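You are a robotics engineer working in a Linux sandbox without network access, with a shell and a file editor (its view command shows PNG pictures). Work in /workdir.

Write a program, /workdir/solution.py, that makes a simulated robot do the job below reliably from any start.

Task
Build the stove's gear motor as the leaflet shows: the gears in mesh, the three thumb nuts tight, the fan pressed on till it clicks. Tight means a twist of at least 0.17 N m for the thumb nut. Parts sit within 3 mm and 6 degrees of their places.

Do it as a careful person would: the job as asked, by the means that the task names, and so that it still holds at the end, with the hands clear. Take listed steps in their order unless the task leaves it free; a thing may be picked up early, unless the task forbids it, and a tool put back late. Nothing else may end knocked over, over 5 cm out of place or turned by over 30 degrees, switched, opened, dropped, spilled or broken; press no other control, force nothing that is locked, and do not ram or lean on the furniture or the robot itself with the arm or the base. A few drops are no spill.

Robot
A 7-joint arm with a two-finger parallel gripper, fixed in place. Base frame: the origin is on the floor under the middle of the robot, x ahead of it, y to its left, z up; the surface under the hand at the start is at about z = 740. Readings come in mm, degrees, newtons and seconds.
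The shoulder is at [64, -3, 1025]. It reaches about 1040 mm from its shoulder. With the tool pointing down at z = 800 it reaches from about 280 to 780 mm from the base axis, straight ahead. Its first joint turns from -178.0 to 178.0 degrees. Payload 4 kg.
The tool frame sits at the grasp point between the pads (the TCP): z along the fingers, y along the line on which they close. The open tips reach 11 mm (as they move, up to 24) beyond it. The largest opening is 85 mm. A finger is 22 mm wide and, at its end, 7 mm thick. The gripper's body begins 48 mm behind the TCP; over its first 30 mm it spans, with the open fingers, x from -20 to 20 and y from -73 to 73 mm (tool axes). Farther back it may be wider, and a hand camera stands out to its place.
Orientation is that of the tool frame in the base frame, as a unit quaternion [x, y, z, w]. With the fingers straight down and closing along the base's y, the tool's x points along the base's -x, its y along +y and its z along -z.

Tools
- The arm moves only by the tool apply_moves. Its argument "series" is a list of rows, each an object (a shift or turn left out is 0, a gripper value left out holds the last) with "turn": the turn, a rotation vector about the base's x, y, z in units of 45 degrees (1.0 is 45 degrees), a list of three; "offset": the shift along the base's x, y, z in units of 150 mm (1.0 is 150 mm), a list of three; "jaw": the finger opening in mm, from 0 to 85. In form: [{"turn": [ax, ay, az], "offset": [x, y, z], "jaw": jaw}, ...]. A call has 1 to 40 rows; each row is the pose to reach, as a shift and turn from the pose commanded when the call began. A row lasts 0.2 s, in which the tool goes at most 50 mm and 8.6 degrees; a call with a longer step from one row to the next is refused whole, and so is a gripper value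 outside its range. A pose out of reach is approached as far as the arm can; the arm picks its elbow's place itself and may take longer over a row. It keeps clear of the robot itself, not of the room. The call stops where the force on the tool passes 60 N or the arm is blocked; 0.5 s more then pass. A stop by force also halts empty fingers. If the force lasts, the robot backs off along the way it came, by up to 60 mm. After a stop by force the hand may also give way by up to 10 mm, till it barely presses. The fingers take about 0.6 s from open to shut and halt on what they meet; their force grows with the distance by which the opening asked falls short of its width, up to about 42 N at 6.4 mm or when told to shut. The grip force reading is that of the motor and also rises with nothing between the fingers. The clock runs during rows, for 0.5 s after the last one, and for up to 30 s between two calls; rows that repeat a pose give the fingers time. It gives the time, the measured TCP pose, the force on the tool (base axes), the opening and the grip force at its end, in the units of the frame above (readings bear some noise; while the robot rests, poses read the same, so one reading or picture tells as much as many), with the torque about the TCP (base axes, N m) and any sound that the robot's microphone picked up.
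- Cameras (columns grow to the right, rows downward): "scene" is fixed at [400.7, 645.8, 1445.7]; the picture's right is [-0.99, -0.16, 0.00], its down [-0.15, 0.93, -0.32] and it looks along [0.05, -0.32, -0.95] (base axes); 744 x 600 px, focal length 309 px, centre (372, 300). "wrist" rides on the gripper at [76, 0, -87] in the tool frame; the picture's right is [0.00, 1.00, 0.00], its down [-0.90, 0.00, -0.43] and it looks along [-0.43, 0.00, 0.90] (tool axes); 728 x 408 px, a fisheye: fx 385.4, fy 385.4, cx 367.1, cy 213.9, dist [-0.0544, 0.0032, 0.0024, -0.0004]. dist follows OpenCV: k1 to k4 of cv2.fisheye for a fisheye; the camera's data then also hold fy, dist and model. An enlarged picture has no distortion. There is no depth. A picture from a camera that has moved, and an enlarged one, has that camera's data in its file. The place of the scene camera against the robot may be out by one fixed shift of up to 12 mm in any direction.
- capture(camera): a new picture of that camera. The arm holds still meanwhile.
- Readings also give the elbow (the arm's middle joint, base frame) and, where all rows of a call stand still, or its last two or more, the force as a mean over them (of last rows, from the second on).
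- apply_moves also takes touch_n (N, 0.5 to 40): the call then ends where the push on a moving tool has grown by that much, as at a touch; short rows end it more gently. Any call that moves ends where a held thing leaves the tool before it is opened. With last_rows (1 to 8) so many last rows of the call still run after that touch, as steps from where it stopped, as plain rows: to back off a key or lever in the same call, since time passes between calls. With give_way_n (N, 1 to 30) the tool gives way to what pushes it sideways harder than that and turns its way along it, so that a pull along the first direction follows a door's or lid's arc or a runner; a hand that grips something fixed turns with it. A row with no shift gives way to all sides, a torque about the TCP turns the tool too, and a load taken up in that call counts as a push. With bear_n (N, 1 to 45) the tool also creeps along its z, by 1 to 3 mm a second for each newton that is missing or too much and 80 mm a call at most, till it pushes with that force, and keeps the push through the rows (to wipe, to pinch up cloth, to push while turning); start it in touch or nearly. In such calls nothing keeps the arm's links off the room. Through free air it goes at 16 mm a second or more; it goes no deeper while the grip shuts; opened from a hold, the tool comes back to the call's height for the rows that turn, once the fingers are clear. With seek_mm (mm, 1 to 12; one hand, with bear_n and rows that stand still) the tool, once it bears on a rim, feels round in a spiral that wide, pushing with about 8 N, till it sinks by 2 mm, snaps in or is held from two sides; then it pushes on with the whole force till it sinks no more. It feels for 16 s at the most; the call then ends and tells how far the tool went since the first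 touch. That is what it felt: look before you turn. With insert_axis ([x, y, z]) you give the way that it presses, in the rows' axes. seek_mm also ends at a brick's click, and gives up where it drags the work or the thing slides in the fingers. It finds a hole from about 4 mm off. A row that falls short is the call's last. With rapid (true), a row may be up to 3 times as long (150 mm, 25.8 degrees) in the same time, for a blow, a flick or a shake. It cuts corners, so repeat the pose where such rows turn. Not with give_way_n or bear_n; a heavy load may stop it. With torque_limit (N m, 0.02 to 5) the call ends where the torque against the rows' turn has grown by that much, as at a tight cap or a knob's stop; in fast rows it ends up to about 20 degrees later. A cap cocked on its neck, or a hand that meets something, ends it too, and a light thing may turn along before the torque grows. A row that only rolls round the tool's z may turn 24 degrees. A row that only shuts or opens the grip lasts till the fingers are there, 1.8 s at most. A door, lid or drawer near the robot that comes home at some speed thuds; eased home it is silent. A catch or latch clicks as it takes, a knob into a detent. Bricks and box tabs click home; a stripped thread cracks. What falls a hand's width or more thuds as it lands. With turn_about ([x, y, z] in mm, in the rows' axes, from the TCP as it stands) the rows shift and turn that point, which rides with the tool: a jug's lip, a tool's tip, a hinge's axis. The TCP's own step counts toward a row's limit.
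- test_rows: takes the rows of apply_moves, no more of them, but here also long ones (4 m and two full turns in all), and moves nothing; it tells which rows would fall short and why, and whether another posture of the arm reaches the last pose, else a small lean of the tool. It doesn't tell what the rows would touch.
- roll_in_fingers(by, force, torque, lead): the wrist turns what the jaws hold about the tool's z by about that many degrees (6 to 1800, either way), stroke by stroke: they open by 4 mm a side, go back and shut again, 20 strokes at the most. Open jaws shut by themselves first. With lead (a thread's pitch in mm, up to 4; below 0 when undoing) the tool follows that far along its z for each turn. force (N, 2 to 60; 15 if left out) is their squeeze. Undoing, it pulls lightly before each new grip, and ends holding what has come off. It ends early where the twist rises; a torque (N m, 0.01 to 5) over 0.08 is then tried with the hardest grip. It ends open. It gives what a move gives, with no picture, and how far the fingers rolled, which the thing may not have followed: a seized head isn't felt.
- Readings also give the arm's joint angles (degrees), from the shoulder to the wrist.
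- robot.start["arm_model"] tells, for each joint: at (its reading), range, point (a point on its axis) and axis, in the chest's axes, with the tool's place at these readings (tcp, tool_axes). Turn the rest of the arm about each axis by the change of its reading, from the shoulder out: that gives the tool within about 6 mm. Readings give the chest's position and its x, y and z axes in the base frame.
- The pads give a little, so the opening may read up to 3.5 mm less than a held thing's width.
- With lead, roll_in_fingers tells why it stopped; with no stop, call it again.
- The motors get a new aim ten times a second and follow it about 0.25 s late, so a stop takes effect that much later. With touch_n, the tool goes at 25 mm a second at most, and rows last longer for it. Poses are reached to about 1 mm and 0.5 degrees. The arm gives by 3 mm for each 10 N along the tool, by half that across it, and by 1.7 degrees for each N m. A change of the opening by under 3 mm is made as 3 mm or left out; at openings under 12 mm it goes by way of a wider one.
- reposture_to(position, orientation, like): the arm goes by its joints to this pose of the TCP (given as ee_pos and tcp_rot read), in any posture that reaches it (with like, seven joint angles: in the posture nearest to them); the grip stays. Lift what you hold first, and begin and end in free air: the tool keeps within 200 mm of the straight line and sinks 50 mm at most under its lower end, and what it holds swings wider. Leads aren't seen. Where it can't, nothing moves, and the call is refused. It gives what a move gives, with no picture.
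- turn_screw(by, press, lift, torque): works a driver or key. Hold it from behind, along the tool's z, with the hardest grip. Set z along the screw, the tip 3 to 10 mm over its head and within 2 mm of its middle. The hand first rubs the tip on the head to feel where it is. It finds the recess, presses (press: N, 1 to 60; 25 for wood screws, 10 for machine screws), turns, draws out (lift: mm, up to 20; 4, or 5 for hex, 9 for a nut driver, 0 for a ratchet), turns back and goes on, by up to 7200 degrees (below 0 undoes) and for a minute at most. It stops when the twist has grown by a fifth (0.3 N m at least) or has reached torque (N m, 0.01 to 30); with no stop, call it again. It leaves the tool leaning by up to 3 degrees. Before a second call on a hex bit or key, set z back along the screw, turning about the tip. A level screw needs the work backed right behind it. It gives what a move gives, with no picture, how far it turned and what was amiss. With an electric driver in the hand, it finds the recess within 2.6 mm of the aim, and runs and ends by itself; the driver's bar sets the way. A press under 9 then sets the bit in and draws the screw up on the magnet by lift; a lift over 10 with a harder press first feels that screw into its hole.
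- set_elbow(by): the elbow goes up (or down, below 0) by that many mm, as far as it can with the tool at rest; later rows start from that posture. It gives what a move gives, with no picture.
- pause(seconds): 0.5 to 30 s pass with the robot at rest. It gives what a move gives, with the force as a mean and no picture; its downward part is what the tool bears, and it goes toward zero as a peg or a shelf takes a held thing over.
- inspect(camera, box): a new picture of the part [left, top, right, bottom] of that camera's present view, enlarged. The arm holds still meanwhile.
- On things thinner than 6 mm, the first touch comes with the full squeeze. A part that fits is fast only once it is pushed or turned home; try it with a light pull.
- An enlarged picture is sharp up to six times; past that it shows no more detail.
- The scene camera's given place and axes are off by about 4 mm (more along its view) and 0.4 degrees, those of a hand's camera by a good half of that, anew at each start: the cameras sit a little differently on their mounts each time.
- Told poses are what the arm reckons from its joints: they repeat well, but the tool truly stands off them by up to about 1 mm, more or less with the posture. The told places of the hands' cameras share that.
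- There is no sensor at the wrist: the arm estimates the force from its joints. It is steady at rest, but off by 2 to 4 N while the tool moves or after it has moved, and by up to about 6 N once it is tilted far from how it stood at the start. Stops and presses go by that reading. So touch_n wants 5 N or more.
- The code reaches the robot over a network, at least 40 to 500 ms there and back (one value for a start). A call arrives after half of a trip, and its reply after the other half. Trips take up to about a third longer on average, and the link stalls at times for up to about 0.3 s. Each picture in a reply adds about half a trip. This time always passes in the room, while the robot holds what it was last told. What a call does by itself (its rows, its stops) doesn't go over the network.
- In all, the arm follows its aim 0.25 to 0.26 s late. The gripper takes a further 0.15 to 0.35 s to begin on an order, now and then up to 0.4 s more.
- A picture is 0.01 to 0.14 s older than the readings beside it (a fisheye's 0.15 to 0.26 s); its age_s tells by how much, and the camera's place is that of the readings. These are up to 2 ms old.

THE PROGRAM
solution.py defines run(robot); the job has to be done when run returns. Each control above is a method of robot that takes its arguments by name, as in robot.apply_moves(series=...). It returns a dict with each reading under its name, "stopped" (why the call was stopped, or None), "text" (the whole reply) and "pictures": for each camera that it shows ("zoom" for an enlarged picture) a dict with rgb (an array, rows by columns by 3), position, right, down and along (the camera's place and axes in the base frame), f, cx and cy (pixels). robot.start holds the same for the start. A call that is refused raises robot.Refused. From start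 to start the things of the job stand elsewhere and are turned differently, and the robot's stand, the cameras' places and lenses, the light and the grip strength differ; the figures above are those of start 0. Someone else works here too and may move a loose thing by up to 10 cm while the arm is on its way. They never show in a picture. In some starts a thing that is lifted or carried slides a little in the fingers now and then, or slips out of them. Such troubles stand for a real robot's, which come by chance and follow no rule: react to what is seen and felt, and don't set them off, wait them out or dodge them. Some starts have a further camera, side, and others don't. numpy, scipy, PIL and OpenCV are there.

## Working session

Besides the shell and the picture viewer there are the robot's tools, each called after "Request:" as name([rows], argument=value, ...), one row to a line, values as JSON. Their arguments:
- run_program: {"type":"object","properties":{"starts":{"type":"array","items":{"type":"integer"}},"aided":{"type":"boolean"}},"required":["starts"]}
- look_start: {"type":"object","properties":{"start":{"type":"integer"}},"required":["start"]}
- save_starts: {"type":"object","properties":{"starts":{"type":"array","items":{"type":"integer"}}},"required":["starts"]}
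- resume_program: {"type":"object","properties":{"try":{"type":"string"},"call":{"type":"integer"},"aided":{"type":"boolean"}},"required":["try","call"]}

Start 0 reads:
time: 0.0
ee_pos: [299.1, 349.2, 1054.1]
tcp_rot: [0.0, 1.0, 0.0, 0.0]
wrist_force: [0.0, 0.0, 0.0]
ft_torque: [0.0, 0.0, 0.0]
grip_width: 85.2
grasp_force: 0.0
joint angles: [54.5, 16.0, -1.3, 86.1, 0.4, 77.9, 124.2]
elbow: [132.1, 91.0, 1429.1]
chest position: [-0.0, 0.1, 1024.8]
chest axes: [[1.0, 0.0, 0.0], [0.0, 1.0, 0.0], [0.0, 0.0, 1.0]]
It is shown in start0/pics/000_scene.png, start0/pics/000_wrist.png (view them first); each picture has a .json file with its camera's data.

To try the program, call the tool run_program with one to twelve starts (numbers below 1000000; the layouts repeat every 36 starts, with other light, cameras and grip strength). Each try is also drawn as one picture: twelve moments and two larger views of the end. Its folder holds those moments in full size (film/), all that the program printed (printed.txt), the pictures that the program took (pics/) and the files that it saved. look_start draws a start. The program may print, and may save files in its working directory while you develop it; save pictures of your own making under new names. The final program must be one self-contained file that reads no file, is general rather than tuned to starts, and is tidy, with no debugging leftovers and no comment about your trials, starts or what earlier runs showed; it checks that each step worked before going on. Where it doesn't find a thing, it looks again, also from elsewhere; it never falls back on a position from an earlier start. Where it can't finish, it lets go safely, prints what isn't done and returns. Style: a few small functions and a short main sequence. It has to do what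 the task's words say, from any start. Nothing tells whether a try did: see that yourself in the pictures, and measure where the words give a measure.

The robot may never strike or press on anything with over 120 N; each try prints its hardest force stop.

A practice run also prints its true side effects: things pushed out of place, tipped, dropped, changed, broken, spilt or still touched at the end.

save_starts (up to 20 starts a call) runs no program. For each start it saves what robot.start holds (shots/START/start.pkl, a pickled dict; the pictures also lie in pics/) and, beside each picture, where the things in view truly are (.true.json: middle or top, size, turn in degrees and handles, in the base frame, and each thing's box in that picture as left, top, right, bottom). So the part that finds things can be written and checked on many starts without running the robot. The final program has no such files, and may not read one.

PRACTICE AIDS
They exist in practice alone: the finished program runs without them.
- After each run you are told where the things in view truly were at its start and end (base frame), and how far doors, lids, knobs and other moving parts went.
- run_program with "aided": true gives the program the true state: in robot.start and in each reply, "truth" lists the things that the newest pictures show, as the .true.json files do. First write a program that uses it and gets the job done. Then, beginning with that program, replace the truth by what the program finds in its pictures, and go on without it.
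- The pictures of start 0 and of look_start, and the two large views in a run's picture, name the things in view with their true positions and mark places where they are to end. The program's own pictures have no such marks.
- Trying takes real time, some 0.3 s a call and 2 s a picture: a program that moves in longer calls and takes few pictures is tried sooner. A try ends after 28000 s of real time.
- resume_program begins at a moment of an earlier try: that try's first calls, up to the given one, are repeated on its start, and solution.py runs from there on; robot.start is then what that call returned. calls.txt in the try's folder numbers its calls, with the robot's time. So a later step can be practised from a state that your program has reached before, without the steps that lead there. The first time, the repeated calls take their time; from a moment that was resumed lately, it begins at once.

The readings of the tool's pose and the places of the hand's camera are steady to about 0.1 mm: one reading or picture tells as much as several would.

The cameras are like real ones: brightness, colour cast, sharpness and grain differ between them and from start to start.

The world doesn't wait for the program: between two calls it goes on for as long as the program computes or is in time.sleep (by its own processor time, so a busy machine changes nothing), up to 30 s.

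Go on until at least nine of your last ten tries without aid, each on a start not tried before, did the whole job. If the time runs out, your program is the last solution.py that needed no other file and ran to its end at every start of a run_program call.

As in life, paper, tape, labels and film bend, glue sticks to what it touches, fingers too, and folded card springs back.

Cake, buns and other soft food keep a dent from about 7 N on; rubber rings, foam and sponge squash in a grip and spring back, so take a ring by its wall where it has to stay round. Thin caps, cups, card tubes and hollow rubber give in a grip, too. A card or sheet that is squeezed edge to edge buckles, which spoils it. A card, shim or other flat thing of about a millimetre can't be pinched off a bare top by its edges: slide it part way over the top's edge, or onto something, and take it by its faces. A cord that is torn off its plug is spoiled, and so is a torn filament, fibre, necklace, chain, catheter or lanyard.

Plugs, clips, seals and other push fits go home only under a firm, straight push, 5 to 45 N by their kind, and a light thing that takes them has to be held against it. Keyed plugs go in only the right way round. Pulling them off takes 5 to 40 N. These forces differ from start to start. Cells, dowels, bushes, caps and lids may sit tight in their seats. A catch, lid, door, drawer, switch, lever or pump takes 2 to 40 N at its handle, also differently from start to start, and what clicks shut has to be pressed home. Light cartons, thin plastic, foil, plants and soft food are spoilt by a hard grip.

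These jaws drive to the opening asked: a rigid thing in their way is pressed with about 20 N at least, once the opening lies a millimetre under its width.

```bash
cd /workdir; ls -laR . | head -50; cat start0/pics/*.json; nproc; free -g; python3 -V
```

```text
.:
total 16
drwxr-xr-x  4 agent agent 4096 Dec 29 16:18 .
drwxr-xr-x 22 root  root  4096 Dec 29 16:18 ..
drwxr-xr-x  2 agent agent 4096 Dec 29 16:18 pics
drwxr-xr-x  3 agent agent 4096 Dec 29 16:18 start0

./pics:
total 8
drwxr-xr-x 2 agent agent 4096 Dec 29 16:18 .
drwxr-xr-x 4 agent agent 4096 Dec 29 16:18 ..

./start0:
total 12
drwxr-xr-x 3 agent agent 4096 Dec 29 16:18 .
drwxr-xr-x 4 agent agent 4096 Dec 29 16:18 ..
drwxr-xr-x 2 agent agent 4096 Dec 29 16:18 pics

./start0/pics:
total 1232
drwxr-xr-x 2 agent agent   4096 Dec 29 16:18 .
drwxr-xr-x 3 agent agent   4096 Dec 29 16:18 ..
-rw-r--r-- 1 agent agent    196 Jan  1  1970 000_scene.json
-rw-r--r-- 1 agent agent 827217 Jan  1  1970 000_scene.png
-rw-r--r-- 1 agent agent    266 Jan  1  1970 000_wrist.json
-rw-r--r-- 1 agent agent 414405 Jan  1  1970 000_wrist.png
{"position": [400.7, 645.8, 1445.7], "right": [-0.9869, -0.1611, 0.0], "down": [-0.1525, 0.9341, -0.3227], "along": [0.052, -0.3185, -0.9465], "f": 309.3, "cx": 372.0, "cy": 300.0, "age_s": 0.124}{"position": [224.1, 348.7, 1140.4], "right": [-0.001, 1.0, -0.0005], "down": [0.9024, 0.0011, 0.431], "along": [0.431, -0.0, -0.9024], "f": 385.4, "cx": 367.1, "cy": 213.9, "fy": 385.4, "dist": [-0.0544, 0.0032, 0.0024, -0.0004], "model": "fisheye", "age_s": 0.207}2
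               total        used        free      shared  buff/cache   available
Mem:               3           0           3           0           0           3
Swap:              0           0           0
Python 3.13.15
```

View /workdir/start0/pics/000_scene.png

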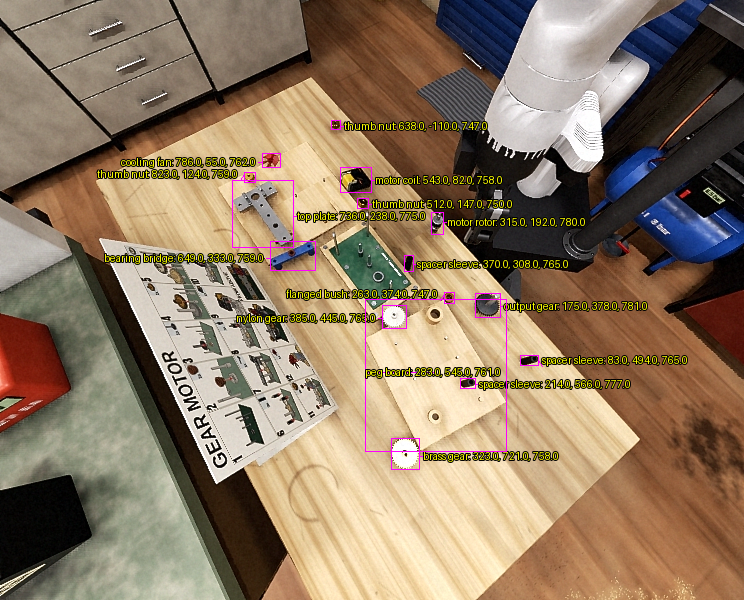

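View /workdir/start0/pics/000_wrist.png

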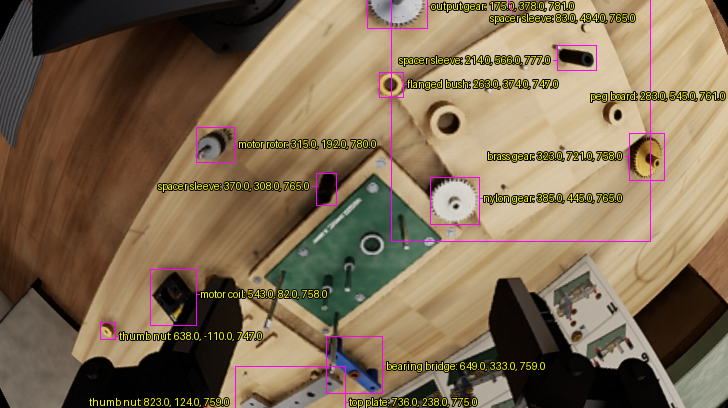

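Request:
save_starts(starts=[0,1,2,3,4,5,6,7,8,9,10,11,12,13,14,15,16,17,18,19])

```text
shots/0: start.pkl, pics/000_scene.true.json, pics/000_wrist.true.json
shots/1: start.pkl, pics/000_scene.true.json, pics/000_wrist.true.json
shots/2: start.pkl, pics/000_scene.true.json, pics/000_wrist.true.json
shots/3: start.pkl, pics/000_scene.true.json, pics/000_wrist.true.json
shots/4: start.pkl, pics/000_scene.true.json, pics/000_wrist.true.json
shots/5: start.pkl, pics/000_scene.true.json, pics/000_wrist.true.json
shots/6: start.pkl, pics/000_scene.true.json, pics/000_wrist.true.json
shots/7: start.pkl, pics/000_scene.true.json, pics/000_wrist.true.json
shots/8: start.pkl, pics/000_scene.true.json, pics/000_wrist.true.json
shots/9: start.pkl, pics/000_scene.true.json, pics/000_wrist.true.json
shots/10: start.pkl, pics/000_scene.true.json, pics/000_wrist.true.json
shots/11: start.pkl, pics/000_scene.true.json, pics/000_wrist.true.json
shots/12: start.pkl, pics/000_scene.true.json, pics/000_wrist.true.json
shots/13: start.pkl, pics/000_scene.true.json, pics/000_wrist.true.json
shots/14: start.pkl, pics/000_scene.true.json, pics/000_wrist.true.json
shots/15: start.pkl, pics/000_scene.true.json, pics/000_wrist.true.json
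shots/16: start.pkl, pics/000_scene.true.json, pics/000_wrist.true.json
shots/17: start.pkl, pics/000_scene.true.json, pics/000_wrist.true.json
shots/18: start.pkl, pics/000_scene.true.json, pics/000_wrist.true.json
shots/19: start.pkl, pics/000_scene.true.json, pics/000_wrist.true.json
```

Request:
look_start(start=1)

```text
time: 0.0
ee_pos: [277.5, -365.5, 1099.9]
tcp_rot: [0.0, 1.0, 0.001, -0.001]
wrist_force: [0.0, 0.0, 0.0]
ft_torque: [0.0, 0.0, 0.0]
grip_width: 85.2
grasp_force: 0.0
joint angles: [-40.5, 15.9, 26.3, 79.0, -7.0, 86.8, -113.6]
elbow: [146.0, -81.1, 1429.0]
chest position: [0.1, 0.1, 1024.7]
chest axes: [[1.0, -0.0002, 0.0], [0.0002, 1.0, 0.0], [0.0, 0.0, 1.0]]
pictures: runs/002_start1/pics/000_scene.png, runs/002_start1/pics/000_wrist.png
```

```bash
cd /workdir; cat shots/0/pics/000_scene.true.json | python3 -m json.tool --compact; echo; cat shots/0/pics/000_wrist.true.json; echo; python3 -c "
import pickle
d=pickle.load(open('shots/0/start.pkl','rb'))
for k,v in d.items():
    if k=='pictures':
        for c,p in v.items(): print(c,{a:(b if a!='rgb' else b.shape) for a,b in p.items()})
    else: print(k,v)
"; ls shots/*/pics | head -30; pip list 2>/dev/null
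```

```text
{"time_s":0.0,"things":[{"name":"flanged bush","centre":[263.0,374.0,747.0],"size":[24.0,24.0,15.0],"yaw":112.0,"tilt":0,"foot_top_z":[740.0,755.0],"box":[444,292,454,303]},{"name":"output gear","centre":[175.0,378.0,781.0],"size":[57.0,57.0,81.0],"yaw":134.0,"tilt":0,"foot_top_z":[740.0,821.0],"box":[475,293,500,317]},{"name":"brass gear","centre":[323.0,721.0,758.0],"size":[57.0,57.0,36.0],"yaw":163.0,"tilt":0,"foot_top_z":[740.0,776.0],"box":[391,438,419,469]},{"name":"nylon gear","centre":[385.0,445.0,765.0],"size":[54.0,54.0,27.0],"yaw":-110.0,"tilt":5,"foot_top_z":[748.0,781.0],"box":[382,305,406,328]},{"name":"spacer sleeve","centre":[83.0,494.0,765.0],"size":[16.0,16.0,51.0],"yaw":73.0,"tilt":0,"foot_top_z":[740.0,791.0],"box":[520,355,538,365]},{"name":"spacer sleeve","centre":[214.0,566.0,777.0],"size":[16.0,16.0,51.0],"yaw":-122.0,"tilt":0,"foot_top_z":[752.0,803.0],"box":[460,378,475,388]},{"name":"spacer sleeve","centre":[370.0,308.0,765.0],"size":[16.0,16.0,51.0],"yaw":66.0,"tilt":0,"foot_top_z":[740.0,791.0],"box":[404,255,413,271]},{"name":"motor rotor","centre":[315.0,192.0,780.0],"size":[26.0,26.0,80.0],"yaw":-169.0,"tilt":0,"foot_top_z":[740.0,820.0],"box":[431,212,443,234]},{"name":"top plate","centre":[736.0,238.0,775.0],"size":[186.0,110.0,22.0],"yaw":-45.0,"tilt":0,"foot_top_z":[764.0,786.0],"box":[232,180,293,247]},{"name":"motor coil","centre":[543.0,82.0,758.0],"size":[68.0,58.0,30.0],"yaw":42.0,"tilt":16,"foot_top_z":[735.0,781.0],"box":[340,167,371,192]},{"name":"bearing bridge","centre":[649.0,333.0,759.0],"size":[20.0,106.0,39.0],"yaw":127.0,"tilt":0,"foot_top_z":[740.0,779.0],"box":[270,241,315,270]},{"name":"thumb nut","centre":[823.0,124.0,759.0],"size":[25.0,25.0,15.0],"yaw":111.0,"tilt":0,"foot_top_z":[752.0,767.0],"box":[244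,172,255,182]},{"name":"thumb nut","centre":[512.0,147.0,750.0],"size":[25.0,25.0,15.0],"yaw":149.0,"tilt":25,"foot_top_z":[737.0,763.0],"box":[357,198,368,208]},{"name":"thumb nut","centre":[638.0,-110.0,747.0],"size":[25.0,25.0,15.0],"yaw":135.0,"tilt":0,"foot_top_z":[740.0,755.0],"box":[331,120,340,129]},{"name":"cooling fan","centre":[786.0,55.0,762.0],"size":[45.0,47.0,20.0],"yaw":92.0,"tilt":0,"foot_top_z":[752.0,772.0],"box":[262,153,280,167]},{"name":"peg board","centre":[283.0,545.0,761.0],"size":[260.0,210.0,42.0],"yaw":-54.0,"tilt":0,"foot_top_z":[740.0,782.0],"box":[365,299,506,451]}]}

{"time_s": 0.0, "things": [{"name": "flanged bush", "centre": [263.0, 374.0, 747.0], "size": [24.0, 24.0, 15.0], "yaw": 112.0, "tilt": 0, "foot_top_z": [740.0, 755.0], "box": [379, 72, 403, 97]}, {"name": "output gear", "centre": [175.0, 378.0, 781.0], "size": [57.0, 57.0, 81.0], "yaw": 134.0, "tilt": 0, "foot_top_z": [740.0, 821.0], "box": [367, -27, 427, 28]}, {"name": "brass gear", "centre": [323.0, 721.0, 758.0], "size": [57.0, 57.0, 36.0], "yaw": 163.0, "tilt": 0, "foot_top_z": [740.0, 776.0], "box": [629, 133, 664, 180]}, {"name": "nylon gear", "centre": [385.0, 445.0, 765.0], "size": [54.0, 54.0, 27.0], "yaw": -110.0, "tilt": 5, "foot_top_z": [748.0, 781.0], "box": [430, 177, 479, 224]}, {"name": "spacer sleeve", "centre": [83.0, 494.0, 765.0], "size": [16.0, 16.0, 51.0], "yaw": 73.0, "tilt": 0, "foot_top_z": [740.0, 791.0], "box": [490, -87, 534, -51]}, {"name": "spacer sleeve", "centre": [214.0, 566.0, 777.0], "size": [16.0, 16.0, 51.0], "yaw": -122.0, "tilt": 0, "foot_top_z": [752.0, 803.0], "box": [557, 45, 596, 70]}, {"name": "spacer sleeve", "centre": [370.0, 308.0, 765.0], "size": [16.0, 16.0, 51.0], "yaw": 66.0, "tilt": 0, "foot_top_z": [740.0, 791.0], "box": [316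, 173, 336, 205]}, {"name": "motor rotor", "centre": [315.0, 192.0, 780.0], "size": [26.0, 26.0, 80.0], "yaw": -169.0, "tilt": 0, "foot_top_z": [740.0, 820.0], "box": [196, 127, 234, 162]}, {"name": "top plate", "centre": [736.0, 238.0, 775.0], "size": [186.0, 110.0, 22.0], "yaw": -45.0, "tilt": 0, "foot_top_z": [764.0, 786.0], "box": [235, 366, 345, 436]}, {"name": "motor coil", "centre": [543.0, 82.0, 758.0], "size": [68.0, 58.0, 30.0], "yaw": 42.0, "tilt": 16, "foot_top_z": [735.0, 781.0], "box": [150, 269, 196, 325]}, {"name": "bearing bridge", "centre": [649.0, 333.0, 759.0], "size": [20.0, 106.0, 39.0], "yaw": 127.0, "tilt": 0, "foot_top_z": [740.0, 779.0], "box": [326, 336, 382, 393]}, {"name": "thumb nut", "centre": [823.0, 124.0, 759.0], "size": [25.0, 25.0, 15.0], "yaw": 111.0, "tilt": 0, "foot_top_z": [752.0, 767.0], "box": [236, 412, 251, 425]}, {"name": "thumb nut", "centre": [512.0, 147.0, 750.0], "size": [25.0, 25.0, 15.0], "yaw": 149.0, "tilt": 25, "foot_top_z": [737.0, 763.0]}, {"name": "thumb nut", "centre": [638.0, -110.0, 747.0], "size": [25.0, 25.0, 15.0], "yaw": 135.0, "tilt": 0, "foot_top_z": [740.0, 755.0], "box": [100, 322, 115, 339]}, {"name": "cooling fan", "centre": [786.0, 55.0, 762.0], "size": [45.0, 47.0, 20.0], "yaw": 92.0, "tilt": 0, "foot_top_z": [752.0, 772.0]}, {"name": "peg board", "centre": [283.0, 545.0, 761.0], "size": [260.0, 210.0, 42.0], "yaw": -54.0, "tilt": 0, "foot_top_z": [740.0, 782.0], "box": [391, -45, 650, 241]}]}
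stopped None
text time: 0.0
ee_pos: [299.1, 349.2, 1054.1]
tcp_rot: [0.0, 1.0, 0.0, 0.0]
wrist_force: [0.0, 0.0, 0.0]
ft_torque: [0.0, 0.0, 0.0]
grip_width: 85.2
grasp_force: 0.0
joint angles: [54.5, 16.0, -1.3, 86.1, 0.4, 77.9, 124.2]
elbow: [132.1, 91.0, 1429.1]
chest position: [-0.0, 0.1, 1024.8]
chest axes: [[1.0, 0.0, 0.0], [0.0, 1.0, 0.0], [0.0, 0.0, 1.0]]
time 0.0
ee_pos [299.1, 349.2, 1054.1]
tcp_rot [0.0, 1.0, 0.0, 0.0]
wrist_force [0.0, 0.0, 0.0]
ft_torque [0.0, 0.0, 0.0]
grip_width 85.2
grasp_force 0.0
joint angles [54.5, 16.0, -1.3, 86.1, 0.4, 77.9, 124.2]
elbow [132.1, 91.0, 1429.1]
chest position [-0.0, 0.1, 1024.8]
chest axes [[1.0, 0.0, 0.0], [0.0, 1.0, 0.0], [0.0, 0.0, 1.0]]
scene {'position': array([ 400.7,  645.8, 1445.7]), 'right': array([-0.9869, -0.1611,  0.    ]), 'down': array([-0.1525,  0.9341, -0.3227]), 'along': array([ 0.052 , -0.3185, -0.9465]), 'f': 309.3, 'cx': 372.0, 'cy': 300.0, 'age_s': 0.124, 'rgb': (600, 744, 3)}
wrist {'position': array([ 224.1,  348.7, 1140.4]), 'right': array([-1.e-03,  1.e+00, -5.e-04]), 'down': array([0.9024, 0.0011, 0.431 ]), 'along': array([ 0.431 , -0.    , -0.9024]), 'f': 385.4, 'cx': 367.1, 'cy': 213.9, 'fy': 385.4, 'dist': array([-0.0544,  0.0032,  0.0024, -0.0004]), 'model': 'fisheye', 'age_s': 0.207, 'rgb': (408, 728, 3)}
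arm_model {'at': [54.48, 16.02, -1.26, 86.08, 0.35, 77.9, 124.24], 'range': [[-175.0, 175.0], [-126.0, 126.0], [-175.0, 175.0], [2.0, 145.0], [-175.0, 175.0], [-117.0, 117.0], [-175.0, 175.0]], 'point': [[60.0, 0.0, -128.4], [64.4, -3.1, 0.0], [103.3, 40.4, 202.2], [131.8, 91.3, 404.5], [241.1, 263.3, 360.8], [299.3, 349.1, 338.7], [299.1, 349.2, 171.2]], 'axis': [[0.0, 0.0, 1.0], [-0.8139, 0.581, 0.0], [-0.1603, -0.2246, -0.9612], [-0.826, 0.5637, 0.0061], [-0.5501, -0.8084, 0.2095], [-0.8267, 0.5626, 0.0001], [0.0, -0.0002, 1.0]], 'slides': [False, False, False, False, False, False, False], 'tcp': [299.1, 349.2, 29.2], 'tool_axes': [[-1.0, -0.0001, 0.0], [-0.0001, 1.0, 0.0002], [0.0, 0.0002, -1.0]]}
shots/0/pics:
000_scene.json
000_scene.png
000_scene.true.json
000_wrist.json
000_wrist.png
000_wrist.true.json

shots/1/pics:
000_scene.json
000_scene.png
000_scene.true.json
000_wrist.json
000_wrist.png
000_wrist.true.json

shots/10/pics:
000_scene.json
000_scene.png
000_scene.true.json
000_wrist.json
000_wrist.png
000_wrist.true.json

shots/11/pics:
000_scene.json
000_scene.png
000_scene.true.json
000_wrist.json
000_wrist.png
```

View /workdir/runs/002_start1/pics/000_scene.png

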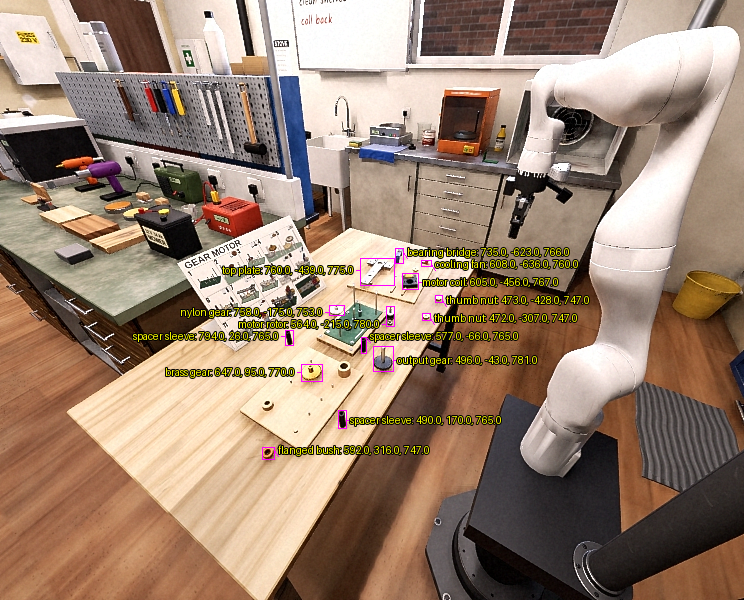

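View /workdir/runs/002_start1/pics/000_wrist.png

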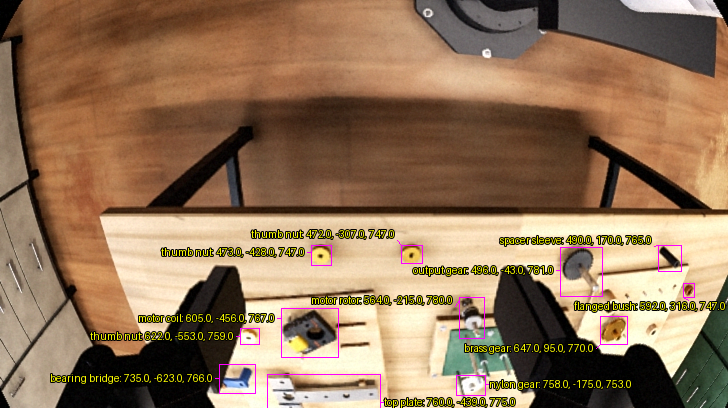

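Request:
save_starts(starts=[20,21,22,23,24,25,26,27,28,29,30,31,32,33,34,35,36,37,38,39])

```text
shots/20: start.pkl, pics/000_scene.true.json, pics/000_wrist.true.json
shots/21: start.pkl, pics/000_scene.true.json, pics/000_wrist.true.json
shots/22: start.pkl, pics/000_scene.true.json, pics/000_wrist.true.json
shots/23: start.pkl, pics/000_scene.true.json, pics/000_wrist.true.json
shots/24: start.pkl, pics/000_scene.true.json, pics/000_wrist.true.json
shots/25: start.pkl, pics/000_scene.true.json, pics/000_wrist.true.json
shots/26: start.pkl, pics/000_scene.true.json, pics/000_wrist.true.json
shots/27: start.pkl, pics/000_scene.true.json, pics/000_wrist.true.json
shots/28: start.pkl, pics/000_scene.true.json, pics/000_wrist.true.json
shots/29: start.pkl, pics/000_scene.true.json, pics/000_wrist.true.json
shots/30: start.pkl, pics/000_scene.true.json, pics/000_wrist.true.json
shots/31: start.pkl, pics/000_scene.true.json, pics/000_wrist.true.json
shots/32: start.pkl, pics/000_scene.true.json, pics/000_wrist.true.json
shots/33: start.pkl, pics/000_scene.true.json, pics/000_wrist.true.json
shots/34: start.pkl, pics/000_scene.true.json, pics/000_wrist.true.json
shots/35: start.pkl, pics/000_scene.true.json, pics/000_wrist.true.json
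shots/36: start.pkl, pics/000_scene.true.json, pics/000_wrist.true.json
shots/37: start.pkl, pics/000_scene.true.json, pics/000_wrist.true.json
shots/38: start.pkl, pics/000_scene.true.json, pics/000_wrist.true.json
shots/39: start.pkl, pics/000_scene.true.json, pics/000_wrist.true.json
```

View /workdir/view/m0.png

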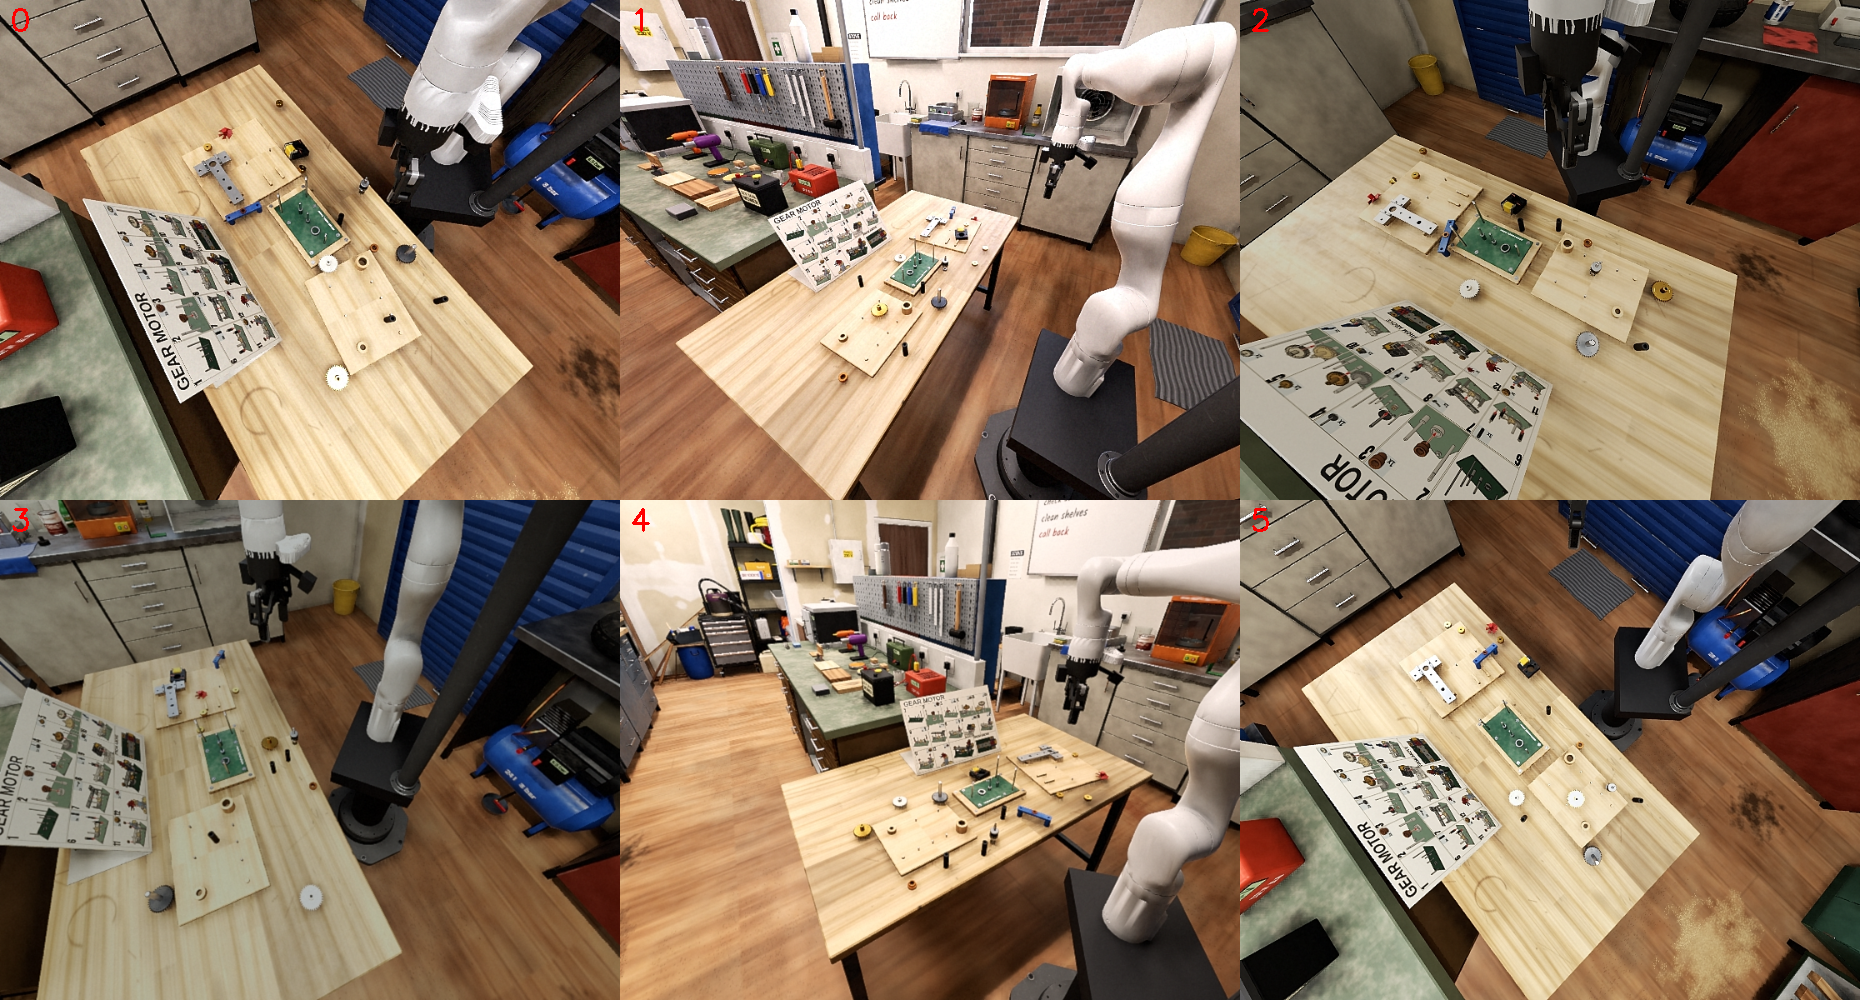

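View /workdir/view/m6.png

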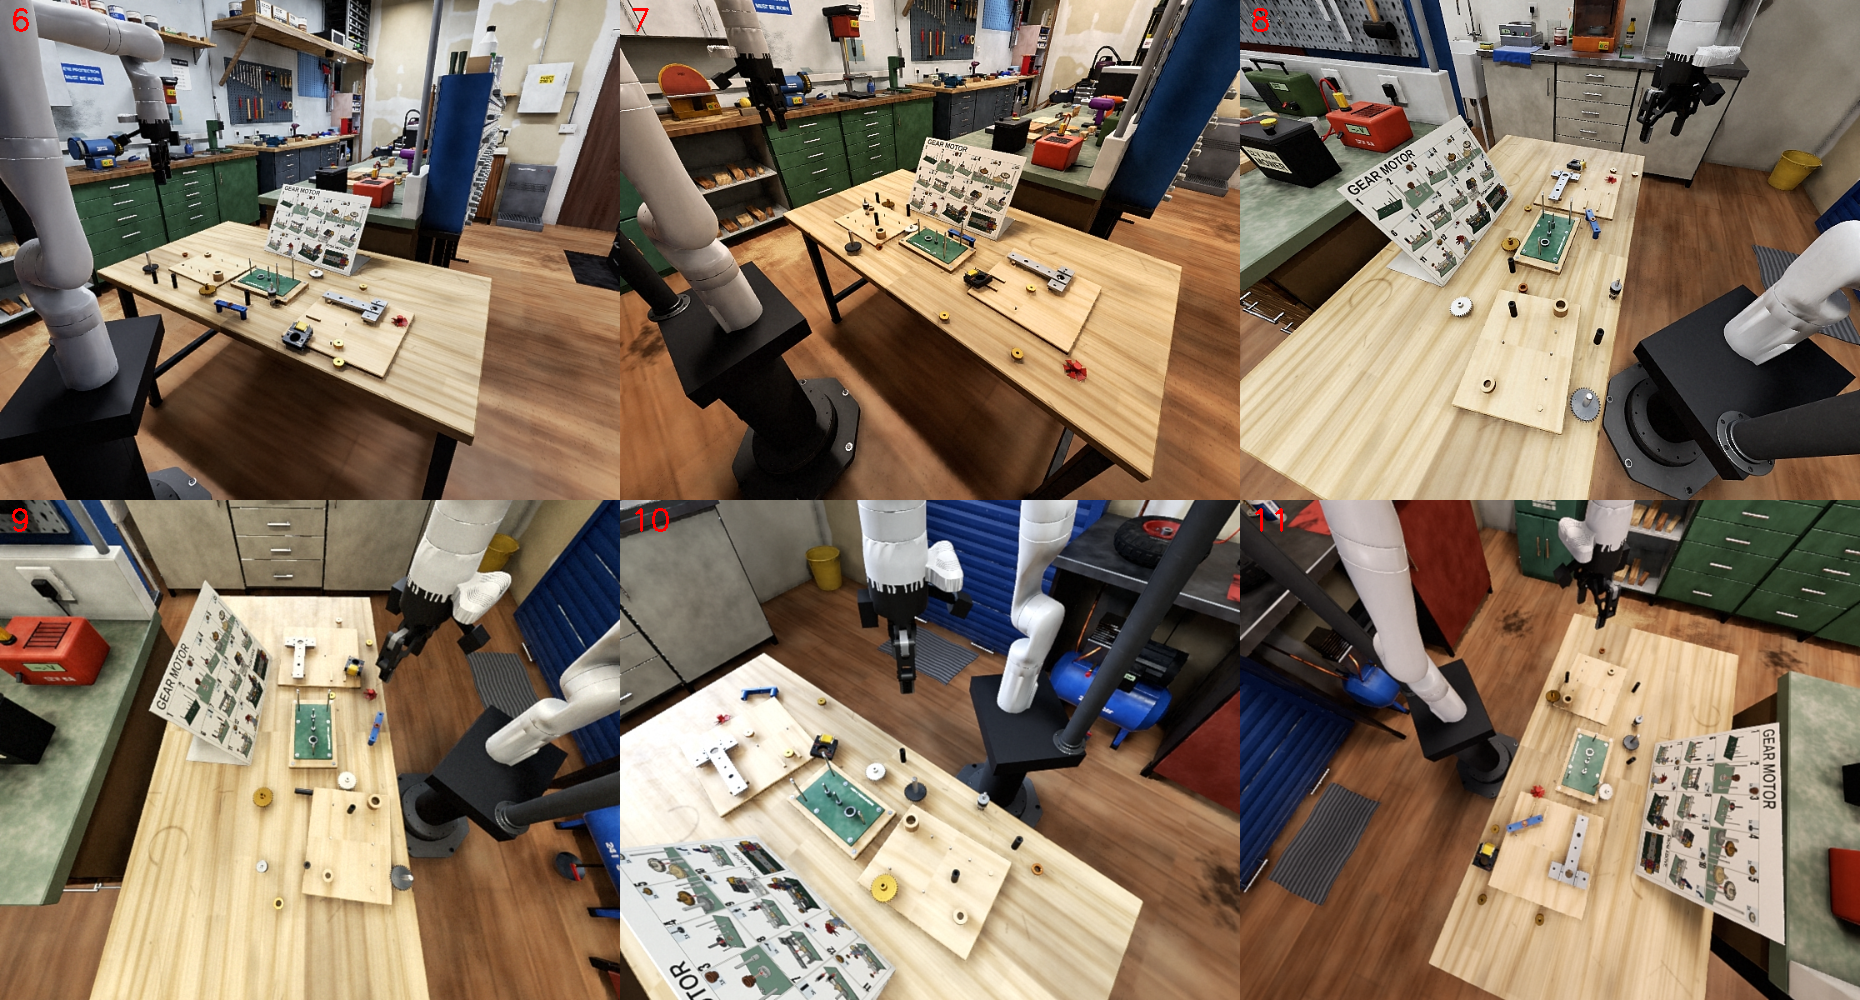

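```bash
cd /workdir; cat > dev/t1.py <<'E'
import json,collections,numpy as np
by=collections.defaultdict(list)
for s in range(40):
    th={}
    for c in ('scene','wrist'):
        for t in json.load(open(f'shots/{s}/pics/000_{c}.true.json'))['things']:
            th[(t['name'],tuple(t['centre']))]=t
    for t in th.values(): by[t['name']].append((s,t))
for n,l in by.items():
    print(n,len(l),collections.Counter(tuple(t['size']) for s,t in l))
    print('   tilt',sorted(t['tilt'] for s,t in l if t['tilt']))
    print('   foot',collections.Counter(t['foot_top_z'][0] for s,t in l))
    r=[np.hypot(t['centre'][0]-64,t['centre'][1]) for s,t in l]; print('   r',int(min(r)),int(max(r)))
    print('   keys',set(k for s,t in l for k in t)-{'name','centre','size','yaw','tilt','foot_top_z','box'})
E
python3 dev/t1.py
```

```text
flanged bush 39 Counter({(24.0, 24.0, 15.0): 39})
   tilt [80, 90, 180, 180]
   foot Counter({740.0: 26, 752.0: 11, 736.0: 1, 738.0: 1})
   r 251 760
   keys set()
output gear 40 Counter({(57.0, 57.0, 81.0): 40})
   tilt [29, 111]
   foot Counter({740.0: 32, 752.0: 6, 726.0: 1, 716.0: 1})
   r 347 771
   keys set()
brass gear 40 Counter({(57.0, 57.0, 36.0): 40})
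   tilt [3, 3, 3, 3, 4, 4, 5, 5, 14, 16, 17]
   foot Counter({740.0: 23, 752.0: 6, 738.0: 5, 739.0: 3, 733.0: 1, 736.0: 1, 735.0: 1})
   r 251 826
   keys set()
nylon gear 40 Counter({(54.0, 54.0, 27.0): 40})
   tilt [5, 5, 5, 6, 6, 6, 7, 8, 21]
   foot Counter({740.0: 30, 748.0: 3, 737.0: 3, 742.0: 1, 730.0: 1, 752.0: 1, 738.0: 1})
   r 351 715
   keys set()
spacer sleeve 120 Counter({(16.0, 16.0, 51.0): 120})
   tilt [64, 90, 90, 90, 90, 90, 90, 90]
   foot Counter({740.0: 77, 752.0: 35, 738.0: 5, 736.0: 2, 737.0: 1})
   r 271 746
   keys set()
motor rotor 40 Counter({(26.0, 26.0, 80.0): 40})
   tilt []
   foot Counter({740.0: 31, 752.0: 9})
   r 258 758
   keys set()
top plate 40 Counter({(186.0, 110.0, 22.0): 40})
   tilt []
   foot Counter({764.0: 40})
   r 557 865
   keys set()
motor coil 40 Counter({(68.0, 58.0, 30.0): 40})
   tilt [2, 5, 5, 6, 6, 6, 8, 8, 8, 8, 8, 8, 8, 8, 8, 8, 8, 8, 8, 8, 8, 8, 8, 8, 8, 8, 9, 9, 9, 11, 14, 15, 16, 16, 16, 16, 19, 20, 23, 32]
   foot Counter({735.0: 19, 747.0: 6, 739.0: 3, 740.0: 2, 745.0: 2, 751.0: 2, 741.0: 1, 746.0: 1, 737.0: 1, 750.0: 1, 734.0: 1, 757.0: 1})
   r 358 819
   keys set()
bearing bridge 40 Counter({(20.0, 106.0, 39.0): 40})
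   tilt [8, 8, 8, 8, 8, 8, 8, 8, 8, 11, 88, 88]
   foot Counter({740.0: 30, 752.0: 6, 739.0: 4})
   r 320 915
   keys set()
thumb nut 120 Counter({(25.0, 25.0, 15.0): 120})
   tilt [25, 25, 48, 49, 49, 49, 53, 54, 63, 90, 90]
   foot Counter({740.0: 79, 752.0: 30, 737.0: 4, 732.0: 3, 734.0: 2, 735.0: 1, 733.0: 1})
   r 294 840
   keys set()
cooling fan 40 Counter({(45.0, 47.0, 20.0): 40})
   tilt [21, 21, 31, 31, 32, 32]
   foot Counter({740.0: 18, 752.0: 16, 736.0: 4, 734.0: 2})
   r 384 857
   keys set()
peg board 17 Counter({(260.0, 210.0, 42.0): 17})
   tilt []
   foot Counter({740.0: 17})
   r 459 666
   keys set()
parts board 7 Counter({(280.0, 280.0, 24.0): 7})
   tilt []
   foot Counter({740.0: 7})
   r 548 662
   keys set()
```

```bash
cd /workdir; cat > solution.py <<'E'
import numpy as np, cv2
def run(robot):
    print([m for m in dir(robot) if not m.startswith('_')])
    r=robot.inspect(camera='scene',box=[345,160,505,295])
    print(r['text']); print({k:v for k,v in r.items() if k not in('pictures','text')})
    print({c:{a:(b if a!='rgb' else b.shape) for a,b in p.items()} for c,p in r['pictures'].items()})
    r=robot.apply_moves(series=[{'offset':[0,0,0.1]}])
    print(r['text']); print(r.keys(), r['pictures'].keys())
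    print(robot.start.get('truth'))
E
```

```text
(no output)
```

Request:
run_program(starts=[7], aided=true)

```text
start 7: the program ran to its end; ended at 1 s after 2 calls; force stops 0; side effects: none; picture: runs/004_start7/film.png
truly, at the start (base frame, mm): flanged bush middle [479.0, -44.0, 751.0], turned 12.0 degrees; output gear middle [417.0, 15.0, 781.0], turned 160.0 degrees; brass gear middle [706.0, 160.0, 759.0], turned -177.0 degrees; nylon gear middle [626.0, -59.0, 760.0], turned 73.0 degrees; spacer sleeve middle [698.0, 221.0, 765.0], turned -40.0 degrees; spacer sleeve middle [710.0, 41.0, 765.0], turned -160.0 degrees; spacer sleeve middle [566.0, 67.0, 777.0], turned 178.0 degrees; motor rotor middle [589.0, 157.0, 792.0], turned -117.0 degrees; top plate middle [715.0, -505.0, 775.0], turned -91.0 degrees; motor coil middle [559.0, -390.0, 763.0], turned 76.0 degrees; bearing bridge middle [699.0, -234.0, 759.0], turned -178.0 degrees; thumb nut middle [397.0, -397.0, 747.0], turned 34.0 degrees; thumb nut middle [423.0, -585.0, 747.0], turned 131.0 degrees; thumb nut middle [625.0, -525.0, 759.0], turned 30.0 degrees; cooling fan middle [476.0, -696.0, 750.0], turned 56.0 degrees
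truly, at the end (base frame, mm): flanged bush middle [479.0, -44.0, 751.0], turned 12.0 degrees; output gear middle [417.0, 15.0, 781.0], turned 160.0 degrees; brass gear middle [706.0, 160.0, 759.0], turned -177.0 degrees; nylon gear middle [626.0, -59.0, 760.0], turned 73.0 degrees; spacer sleeve middle [698.0, 221.0, 765.0], turned -40.0 degrees; spacer sleeve middle [710.0, 41.0, 765.0], turned -160.0 degrees; spacer sleeve middle [566.0, 67.0, 777.0], turned 178.0 degrees; motor rotor middle [589.0, 157.0, 792.0], turned -117.0 degrees; top plate middle [715.0, -505.0, 775.0], turned -91.0 degrees; motor coil middle [559.0, -390.0, 763.0], turned 76.0 degrees; bearing bridge middle [699.0, -234.0, 759.0], turned -178.0 degrees; thumb nut middle [397.0, -397.0, 747.0], turned 34.0 degrees; thumb nut middle [423.0, -585.0, 747.0], turned 131.0 degrees; thumb nut middle [625.0, -525.0, 759.0], turned 30.0 degrees; cooling fan middle [476.0, -696.0, 750.0], turned 56.0 degrees
's z of: [320.0, -20.0]
chest position: [0.1, -0.1, 1024.8]
chest axes: [[1.0, 0.0, 0.0], [0.0, 1.0, 0.0], [0.0, 0.0, 1.0]]
dict_keys(['stopped', 'text', 'time', 'ee_pos', 'tcp_rot', 'wrist_force', 'ft_torque', 'grip_width', 'grasp_force', 'joint angles', 'elbow', "joints allow a turn about the tool's z of", 'chest position', 'chest axes', 'truth', 'pictures']) dict_keys([])
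[{'name': 'flanged bush', 'centre': [479.0, -44.0, 751.0], 'size': [24.0, 24.0, 15.0], 'yaw': 12.0, 'tilt': 80, 'foot_top_z': [736.0, 767.0]}, {'name': 'output gear', 'centre': [417.0, 15.0, 781.0], 'size': [57.0, 57.0, 81.0], 'yaw': 160.0, 'tilt': 0, 'foot_top_z': [740.0, 821.0]}, {'name': 'brass gear', 'centre': [706.0, 160.0, 759.0], 'size': [57.0, 57.0, 36.0], 'yaw': -177.0, 'tilt': 4, 'foot_top_z': [739.0, 779.0]}, {'name': 'nylon gear', 'centre': [626.0, -59.0, 760.0], 'size': [54.0, 54.0, 27.0], 'yaw': 73.0, 'tilt': 8, 'foot_top_z': [742.0, 778.0]}, {'name': 'spacer sleeve', 'centre': [698.0, 221.0, 765.0], 'size': [16.0, 16.0, 51.0], 'yaw': -40.0, 'tilt': 0, 'foot_top_z': [740.0, 791.0]}, {'name': 'spacer sleeve', 'centre': [710.0, 41.0, 765.0], 'size': [16.0, 16.0, 51.0], 'yaw': -160.0, 'tilt': 0, 'foot_top_z': [740.0, 791.0]}, {'name': 'spacer sleeve', 'centre': [566.0, 67.0, 777.0], 'size': [16.0, 16.0, 51.0], 'yaw': 178.0, 'tilt': 0, 'foot_top_z': [752.0, 803.0]}, {'name': 'motor rotor', 'centre': [589.0, 157.0, 792.0], 'size': [26.0, 26.0, 80.0], 'yaw': -117.0, 'tilt': 0, 'foot_top_z': [752.0, 832.0]}, {'name': 'top plate', 'centre': [715.0, -505.0, 775.0], 'size': [186.0, 110.0, 22.0], 'yaw': -91.0, 'tilt': 0, 'foot_top_z': [764.0, 786.0]}, {'name': 'motor coil', 'centre': [559.0, -390.0, 763.0], 'size': [68.0, 58.0, 30.0], 'yaw': 76.0, 'tilt': 15, 'foot_top_z': [740.0, 786.0]}, {'name': 'bearing bridge', 'centre': [699.0, -234.0, 759.0], 'size': [20.0, 106.0, 39.0], 'yaw': -178.0, 'tilt': 0, 'foot_top_z': [740.0, 779.0]}, {'name': 'thumb nut', 'centre': [397.0, -397.0, 747.0], 'size': [25.0, 25.0, 15.0], 'yaw': 34.0, 'tilt': 0, 'foot_top_z': [740.0, 755.0]}, {'name': 'thumb nut', 'centre': [423.0, -585.0, 747.0], 'size': [25.0, 25.0, 15.0], 'yaw': 131.0, 'tilt':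 0, 'foot_top_z': [740.0, 755.0]}, {'name': 'thumb nut', 'centre': [625.0, -525.0, 759.0], 'size': [25.0, 25.0, 15.0], 'yaw': 30.0, 'tilt': 0, 'foot_top_z': [752.0, 767.0]}, {'name': 'cooling fan', 'centre': [476.0, -696.0, 750.0], 'size': [45.0, 47.0, 20.0], 'yaw': 56.0, 'tilt': 0, 'foot_top_z': [740.0, 760.0]}]
```

```bash
cd /workdir; ls -R runs/004_start7; cat runs/004_start7/calls.txt; cut -c1-400 runs/004_start7/printed.txt | head -60
```

```text
runs/004_start7:
calls.txt
film
film.png
pics
printed.txt
solution.py

runs/004_start7/film:
00_0s.png
01_0s.png
02_0s.png
03_0s.png
04_0s.png
05_0s.png
06_1s.png
07_1s.png
08_1s.png
09_1s.png
10_1s.png
11_1s.png

runs/004_start7/pics:
000_scene.json
000_scene.png
000_wrist.json
000_wrist.png
001_zoom.json
001_zoom.png
1 0.1 s inspect
2 1.0 s apply_moves
['Refused', 'start']
4.44 times; it has an f, cx and cy of its own
{'stopped': None, '4.44 times; it has an f, cx and cy of its own': '', 'truth': [{'name': 'flanged bush', 'centre': [479.0, -44.0, 751.0], 'size': [24.0, 24.0, 15.0], 'yaw': 12.0, 'tilt': 80, 'foot_top_z': [736.0, 767.0]}, {'name': 'output gear', 'centre': [417.0, 15.0, 781.0], 'size': [57.0, 57.0, 81.0], 'yaw': 160.0, 'tilt': 0, 'foot_top_z': [740.0, 821.0]}, {'name': 'brass gear', 'centre': [706
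{'zoom': {'position': array([  57.9, -643.1, 1290.1]), 'right': array([ 0.6526, -0.7577,  0.    ]), 'down': array([-0.4653, -0.4008, -0.7892]), 'along': array([ 0.598 ,  0.5151, -0.6141]), 'f': 1386.7, 'cx': 136.4, 'cy': 622.2, 'age_s': 0.033, 'rgb': (600, 744, 3)}}
time: 1.0
ee_pos: [344.8, 150.9, 1147.3]
tcp_rot: [0.0, 1.0, 0.0, 0.001]
wrist_force: [0.2, 1.0, 0.7]
ft_torque: [-0.17, 0.1, 0.01]
grip_width: 85.1
grasp_force: 0.1
joint angles: [15.6, 1.5, -12.5, 86.5, 0.3, 92.0, 152.0]
elbow: [70.2, -3.1, 1445.1]
joints allow a turn about the tool's z of: [320.0, -20.0]
chest position: [0.1, -0.1, 1024.8]
chest axes: [[1.0, 0.0, 0.0], [0.0, 1.0, 0.0], [0.0, 0.0, 1.0]]
dict_keys(['stopped', 'text', 'time', 'ee_pos', 'tcp_rot', 'wrist_force', 'ft_torque', 'grip_width', 'grasp_force', 'joint angles', 'elbow', "joints allow a turn about the tool's z of", 'chest position', 'chest axes', 'truth', 'pictures']) dict_keys([])
[{'name': 'flanged bush', 'centre': [479.0, -44.0, 751.0], 'size': [24.0, 24.0, 15.0], 'yaw': 12.0, 'tilt': 80, 'foot_top_z': [736.0, 767.0]}, {'name': 'output gear', 'centre': [417.0, 15.0, 781.0], 'size': [57.0, 57.0, 81.0], 'yaw': 160.0, 'tilt': 0, 'foot_top_z': [740.0, 821.0]}, {'name': 'brass gear', 'centre': [706.0, 160.0, 759.0], 'size': [57.0, 57.0, 36.0], 'yaw': -177.0, 'tilt': 4, 'foot_t
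```

View /workdir/runs/004_start7/pics/001_zoom.png

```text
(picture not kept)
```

```bash
cd /workdir; ls; cat runs/004_start7/pics/001_zoom.json
```

```text
dev
pics
runs
shots
solution.py
start0
view
{"position": [57.9, -643.1, 1290.1], "right": [0.6526, -0.7577, 0.0], "down": [-0.4653, -0.4008, -0.7892], "along": [0.598, 0.5151, -0.6141], "f": 1386.7, "cx": 136.4, "cy": 622.2, "age_s": 0.033}
```

```bash
cd /workdir; cat > dev/explib.py <<'E'
import numpy as np, cv2, json, pickle
from scipy.spatial.transform import Rotation as Rot
CAM_P=np.array([76.,0,-87]); CAM_ALONG=np.array([-0.431,0,0.9024])
def down(yaw):
    "tool down; tool x (camera side) points along azimuth yaw"
    c,s=np.cos(np.radians(yaw)),np.sin(np.radians(yaw))
    return np.array([[c,s,0],[s,-c,0],[0,0,-1.]])
class Arm:
    def __init__(s,robot): s.r=robot; s.last=robot.start
    @property
    def p(s): return np.array(s.last['ee_pos'],float)
    @property
    def R(s): return Rot.from_quat(s.last['tcp_rot']).as_matrix()
    def go(s,p=None,R=None,jaw=None,step=45,astep=8,hold=0,**kw):
        d=(np.array(p,float)-s.p) if p is not None else np.zeros(3)
        w=Rot.from_matrix(R@s.R.T).as_rotvec(degrees=True) if R is not None else np.zeros(3)
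        n=int(max(1,np.ceil(np.linalg.norm(d)/step),np.ceil(np.linalg.norm(w)/astep)))
        rows=[{'offset':list(d*k/n/150),'turn':list(w*k/n/45)} for k in range(1,n+1)]
        rows+=[dict(rows[-1]) for _ in range(hold)]
        if jaw is not None:
            for r in rows: r['jaw']=jaw
        s.last=s.r.apply_moves(series=rows,**kw)
        return s.last
    def look(s,target,dist,az,elev):
        "camera at dist from target, on azimuth az, elevation elev; camera looks at it"
        a,e=np.radians(az),np.radians(elev)
        back=np.array([np.cos(a)*np.cos(e),np.sin(a)*np.cos(e),np.sin(e)])
        R0=down(az); al=R0@CAM_ALONG
        ax=R0[:,1]
        ang=np.arctan2(np.cross(al,-back)@ax,al@-back)
        R=Rot.from_rotvec(ax*ang).as_matrix()@R0
        p=np.array(target)+back*dist-R@CAM_P
        s.go(p,R)
        if np.linalg.norm(s.p-p)>3: print('short',p,s.p,s.last['stopped'])
    def zoom(s,u,v,k):
        w,h=728/k/2,408/k/2
        return s.r.inspect(camera='wrist',box=[int(u-w),int(v-h),int(u+w),int(v+h)])['pictures']['zoom']
def ray(pic,u,v):
    return pic['along']+np.array(pic['right'])*(u-pic['cx'])/pic['f']+np.array(pic['down'])*(v-pic['cy'])/pic['f']
def onz(pic,u,v,z):
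    d=ray(pic,u,v); return pic['position']+d*(z-pic['position'][2])/d[2]
E
python3 - <<'E'
import sys; sys.path.insert(0,'/workdir/dev')
from explib import *
p={k:np.array(v) for k,v in json.load(open('/workdir/runs/004_start7/pics/001_zoom.json')).items()}
a=onz(p,22,405,740);b=onz(p,490,575,740);print(a,b,np.linalg.norm(a-b))
# top corners: perpendicular to bottom edge
e=(b-a)/np.linalg.norm(b-a)
for q,uv in((a,(118,20)),(b,(653,127))):
    d=ray(p,*uv); t=((q-p['position'])@e)/(d@e); print(p['position']+t*d)
print(onz(p,125,555,765))
E
```

```text
[749.93652984  75.11802095 740.        ] [ 788.80312518 -328.78604111  740.        ] 405.76976671685406
[ 885.59735337   88.17229503 1006.28014583]
[ 938.66415602 -314.36531949  999.56268858]
[ 618.862179   -150.00919479  765.        ]
```

```bash
cd /workdir; cat > dev/e1.py <<'E'
def run(robot):
    a=Arm(robot)
    c=np.array([841,-120,872.])
    a.look(c,380,185.5,27)
    robot.capture(camera='wrist')
    for v in (110,215,320):
        for u in (230,367,500):
            a.zoom(u,v,3.4)
    base=np.array([630,-195,775.])
    for az,el,d in ((180,64,300),(180,35,300),(110,40,300)):
        a.look(base,d,az,el)
        robot.capture(camera='wrist')
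        a.zoom(367,214,2.2)
E
cat dev/explib.py dev/e1.py > solution.py
```

```text
(no output)
```

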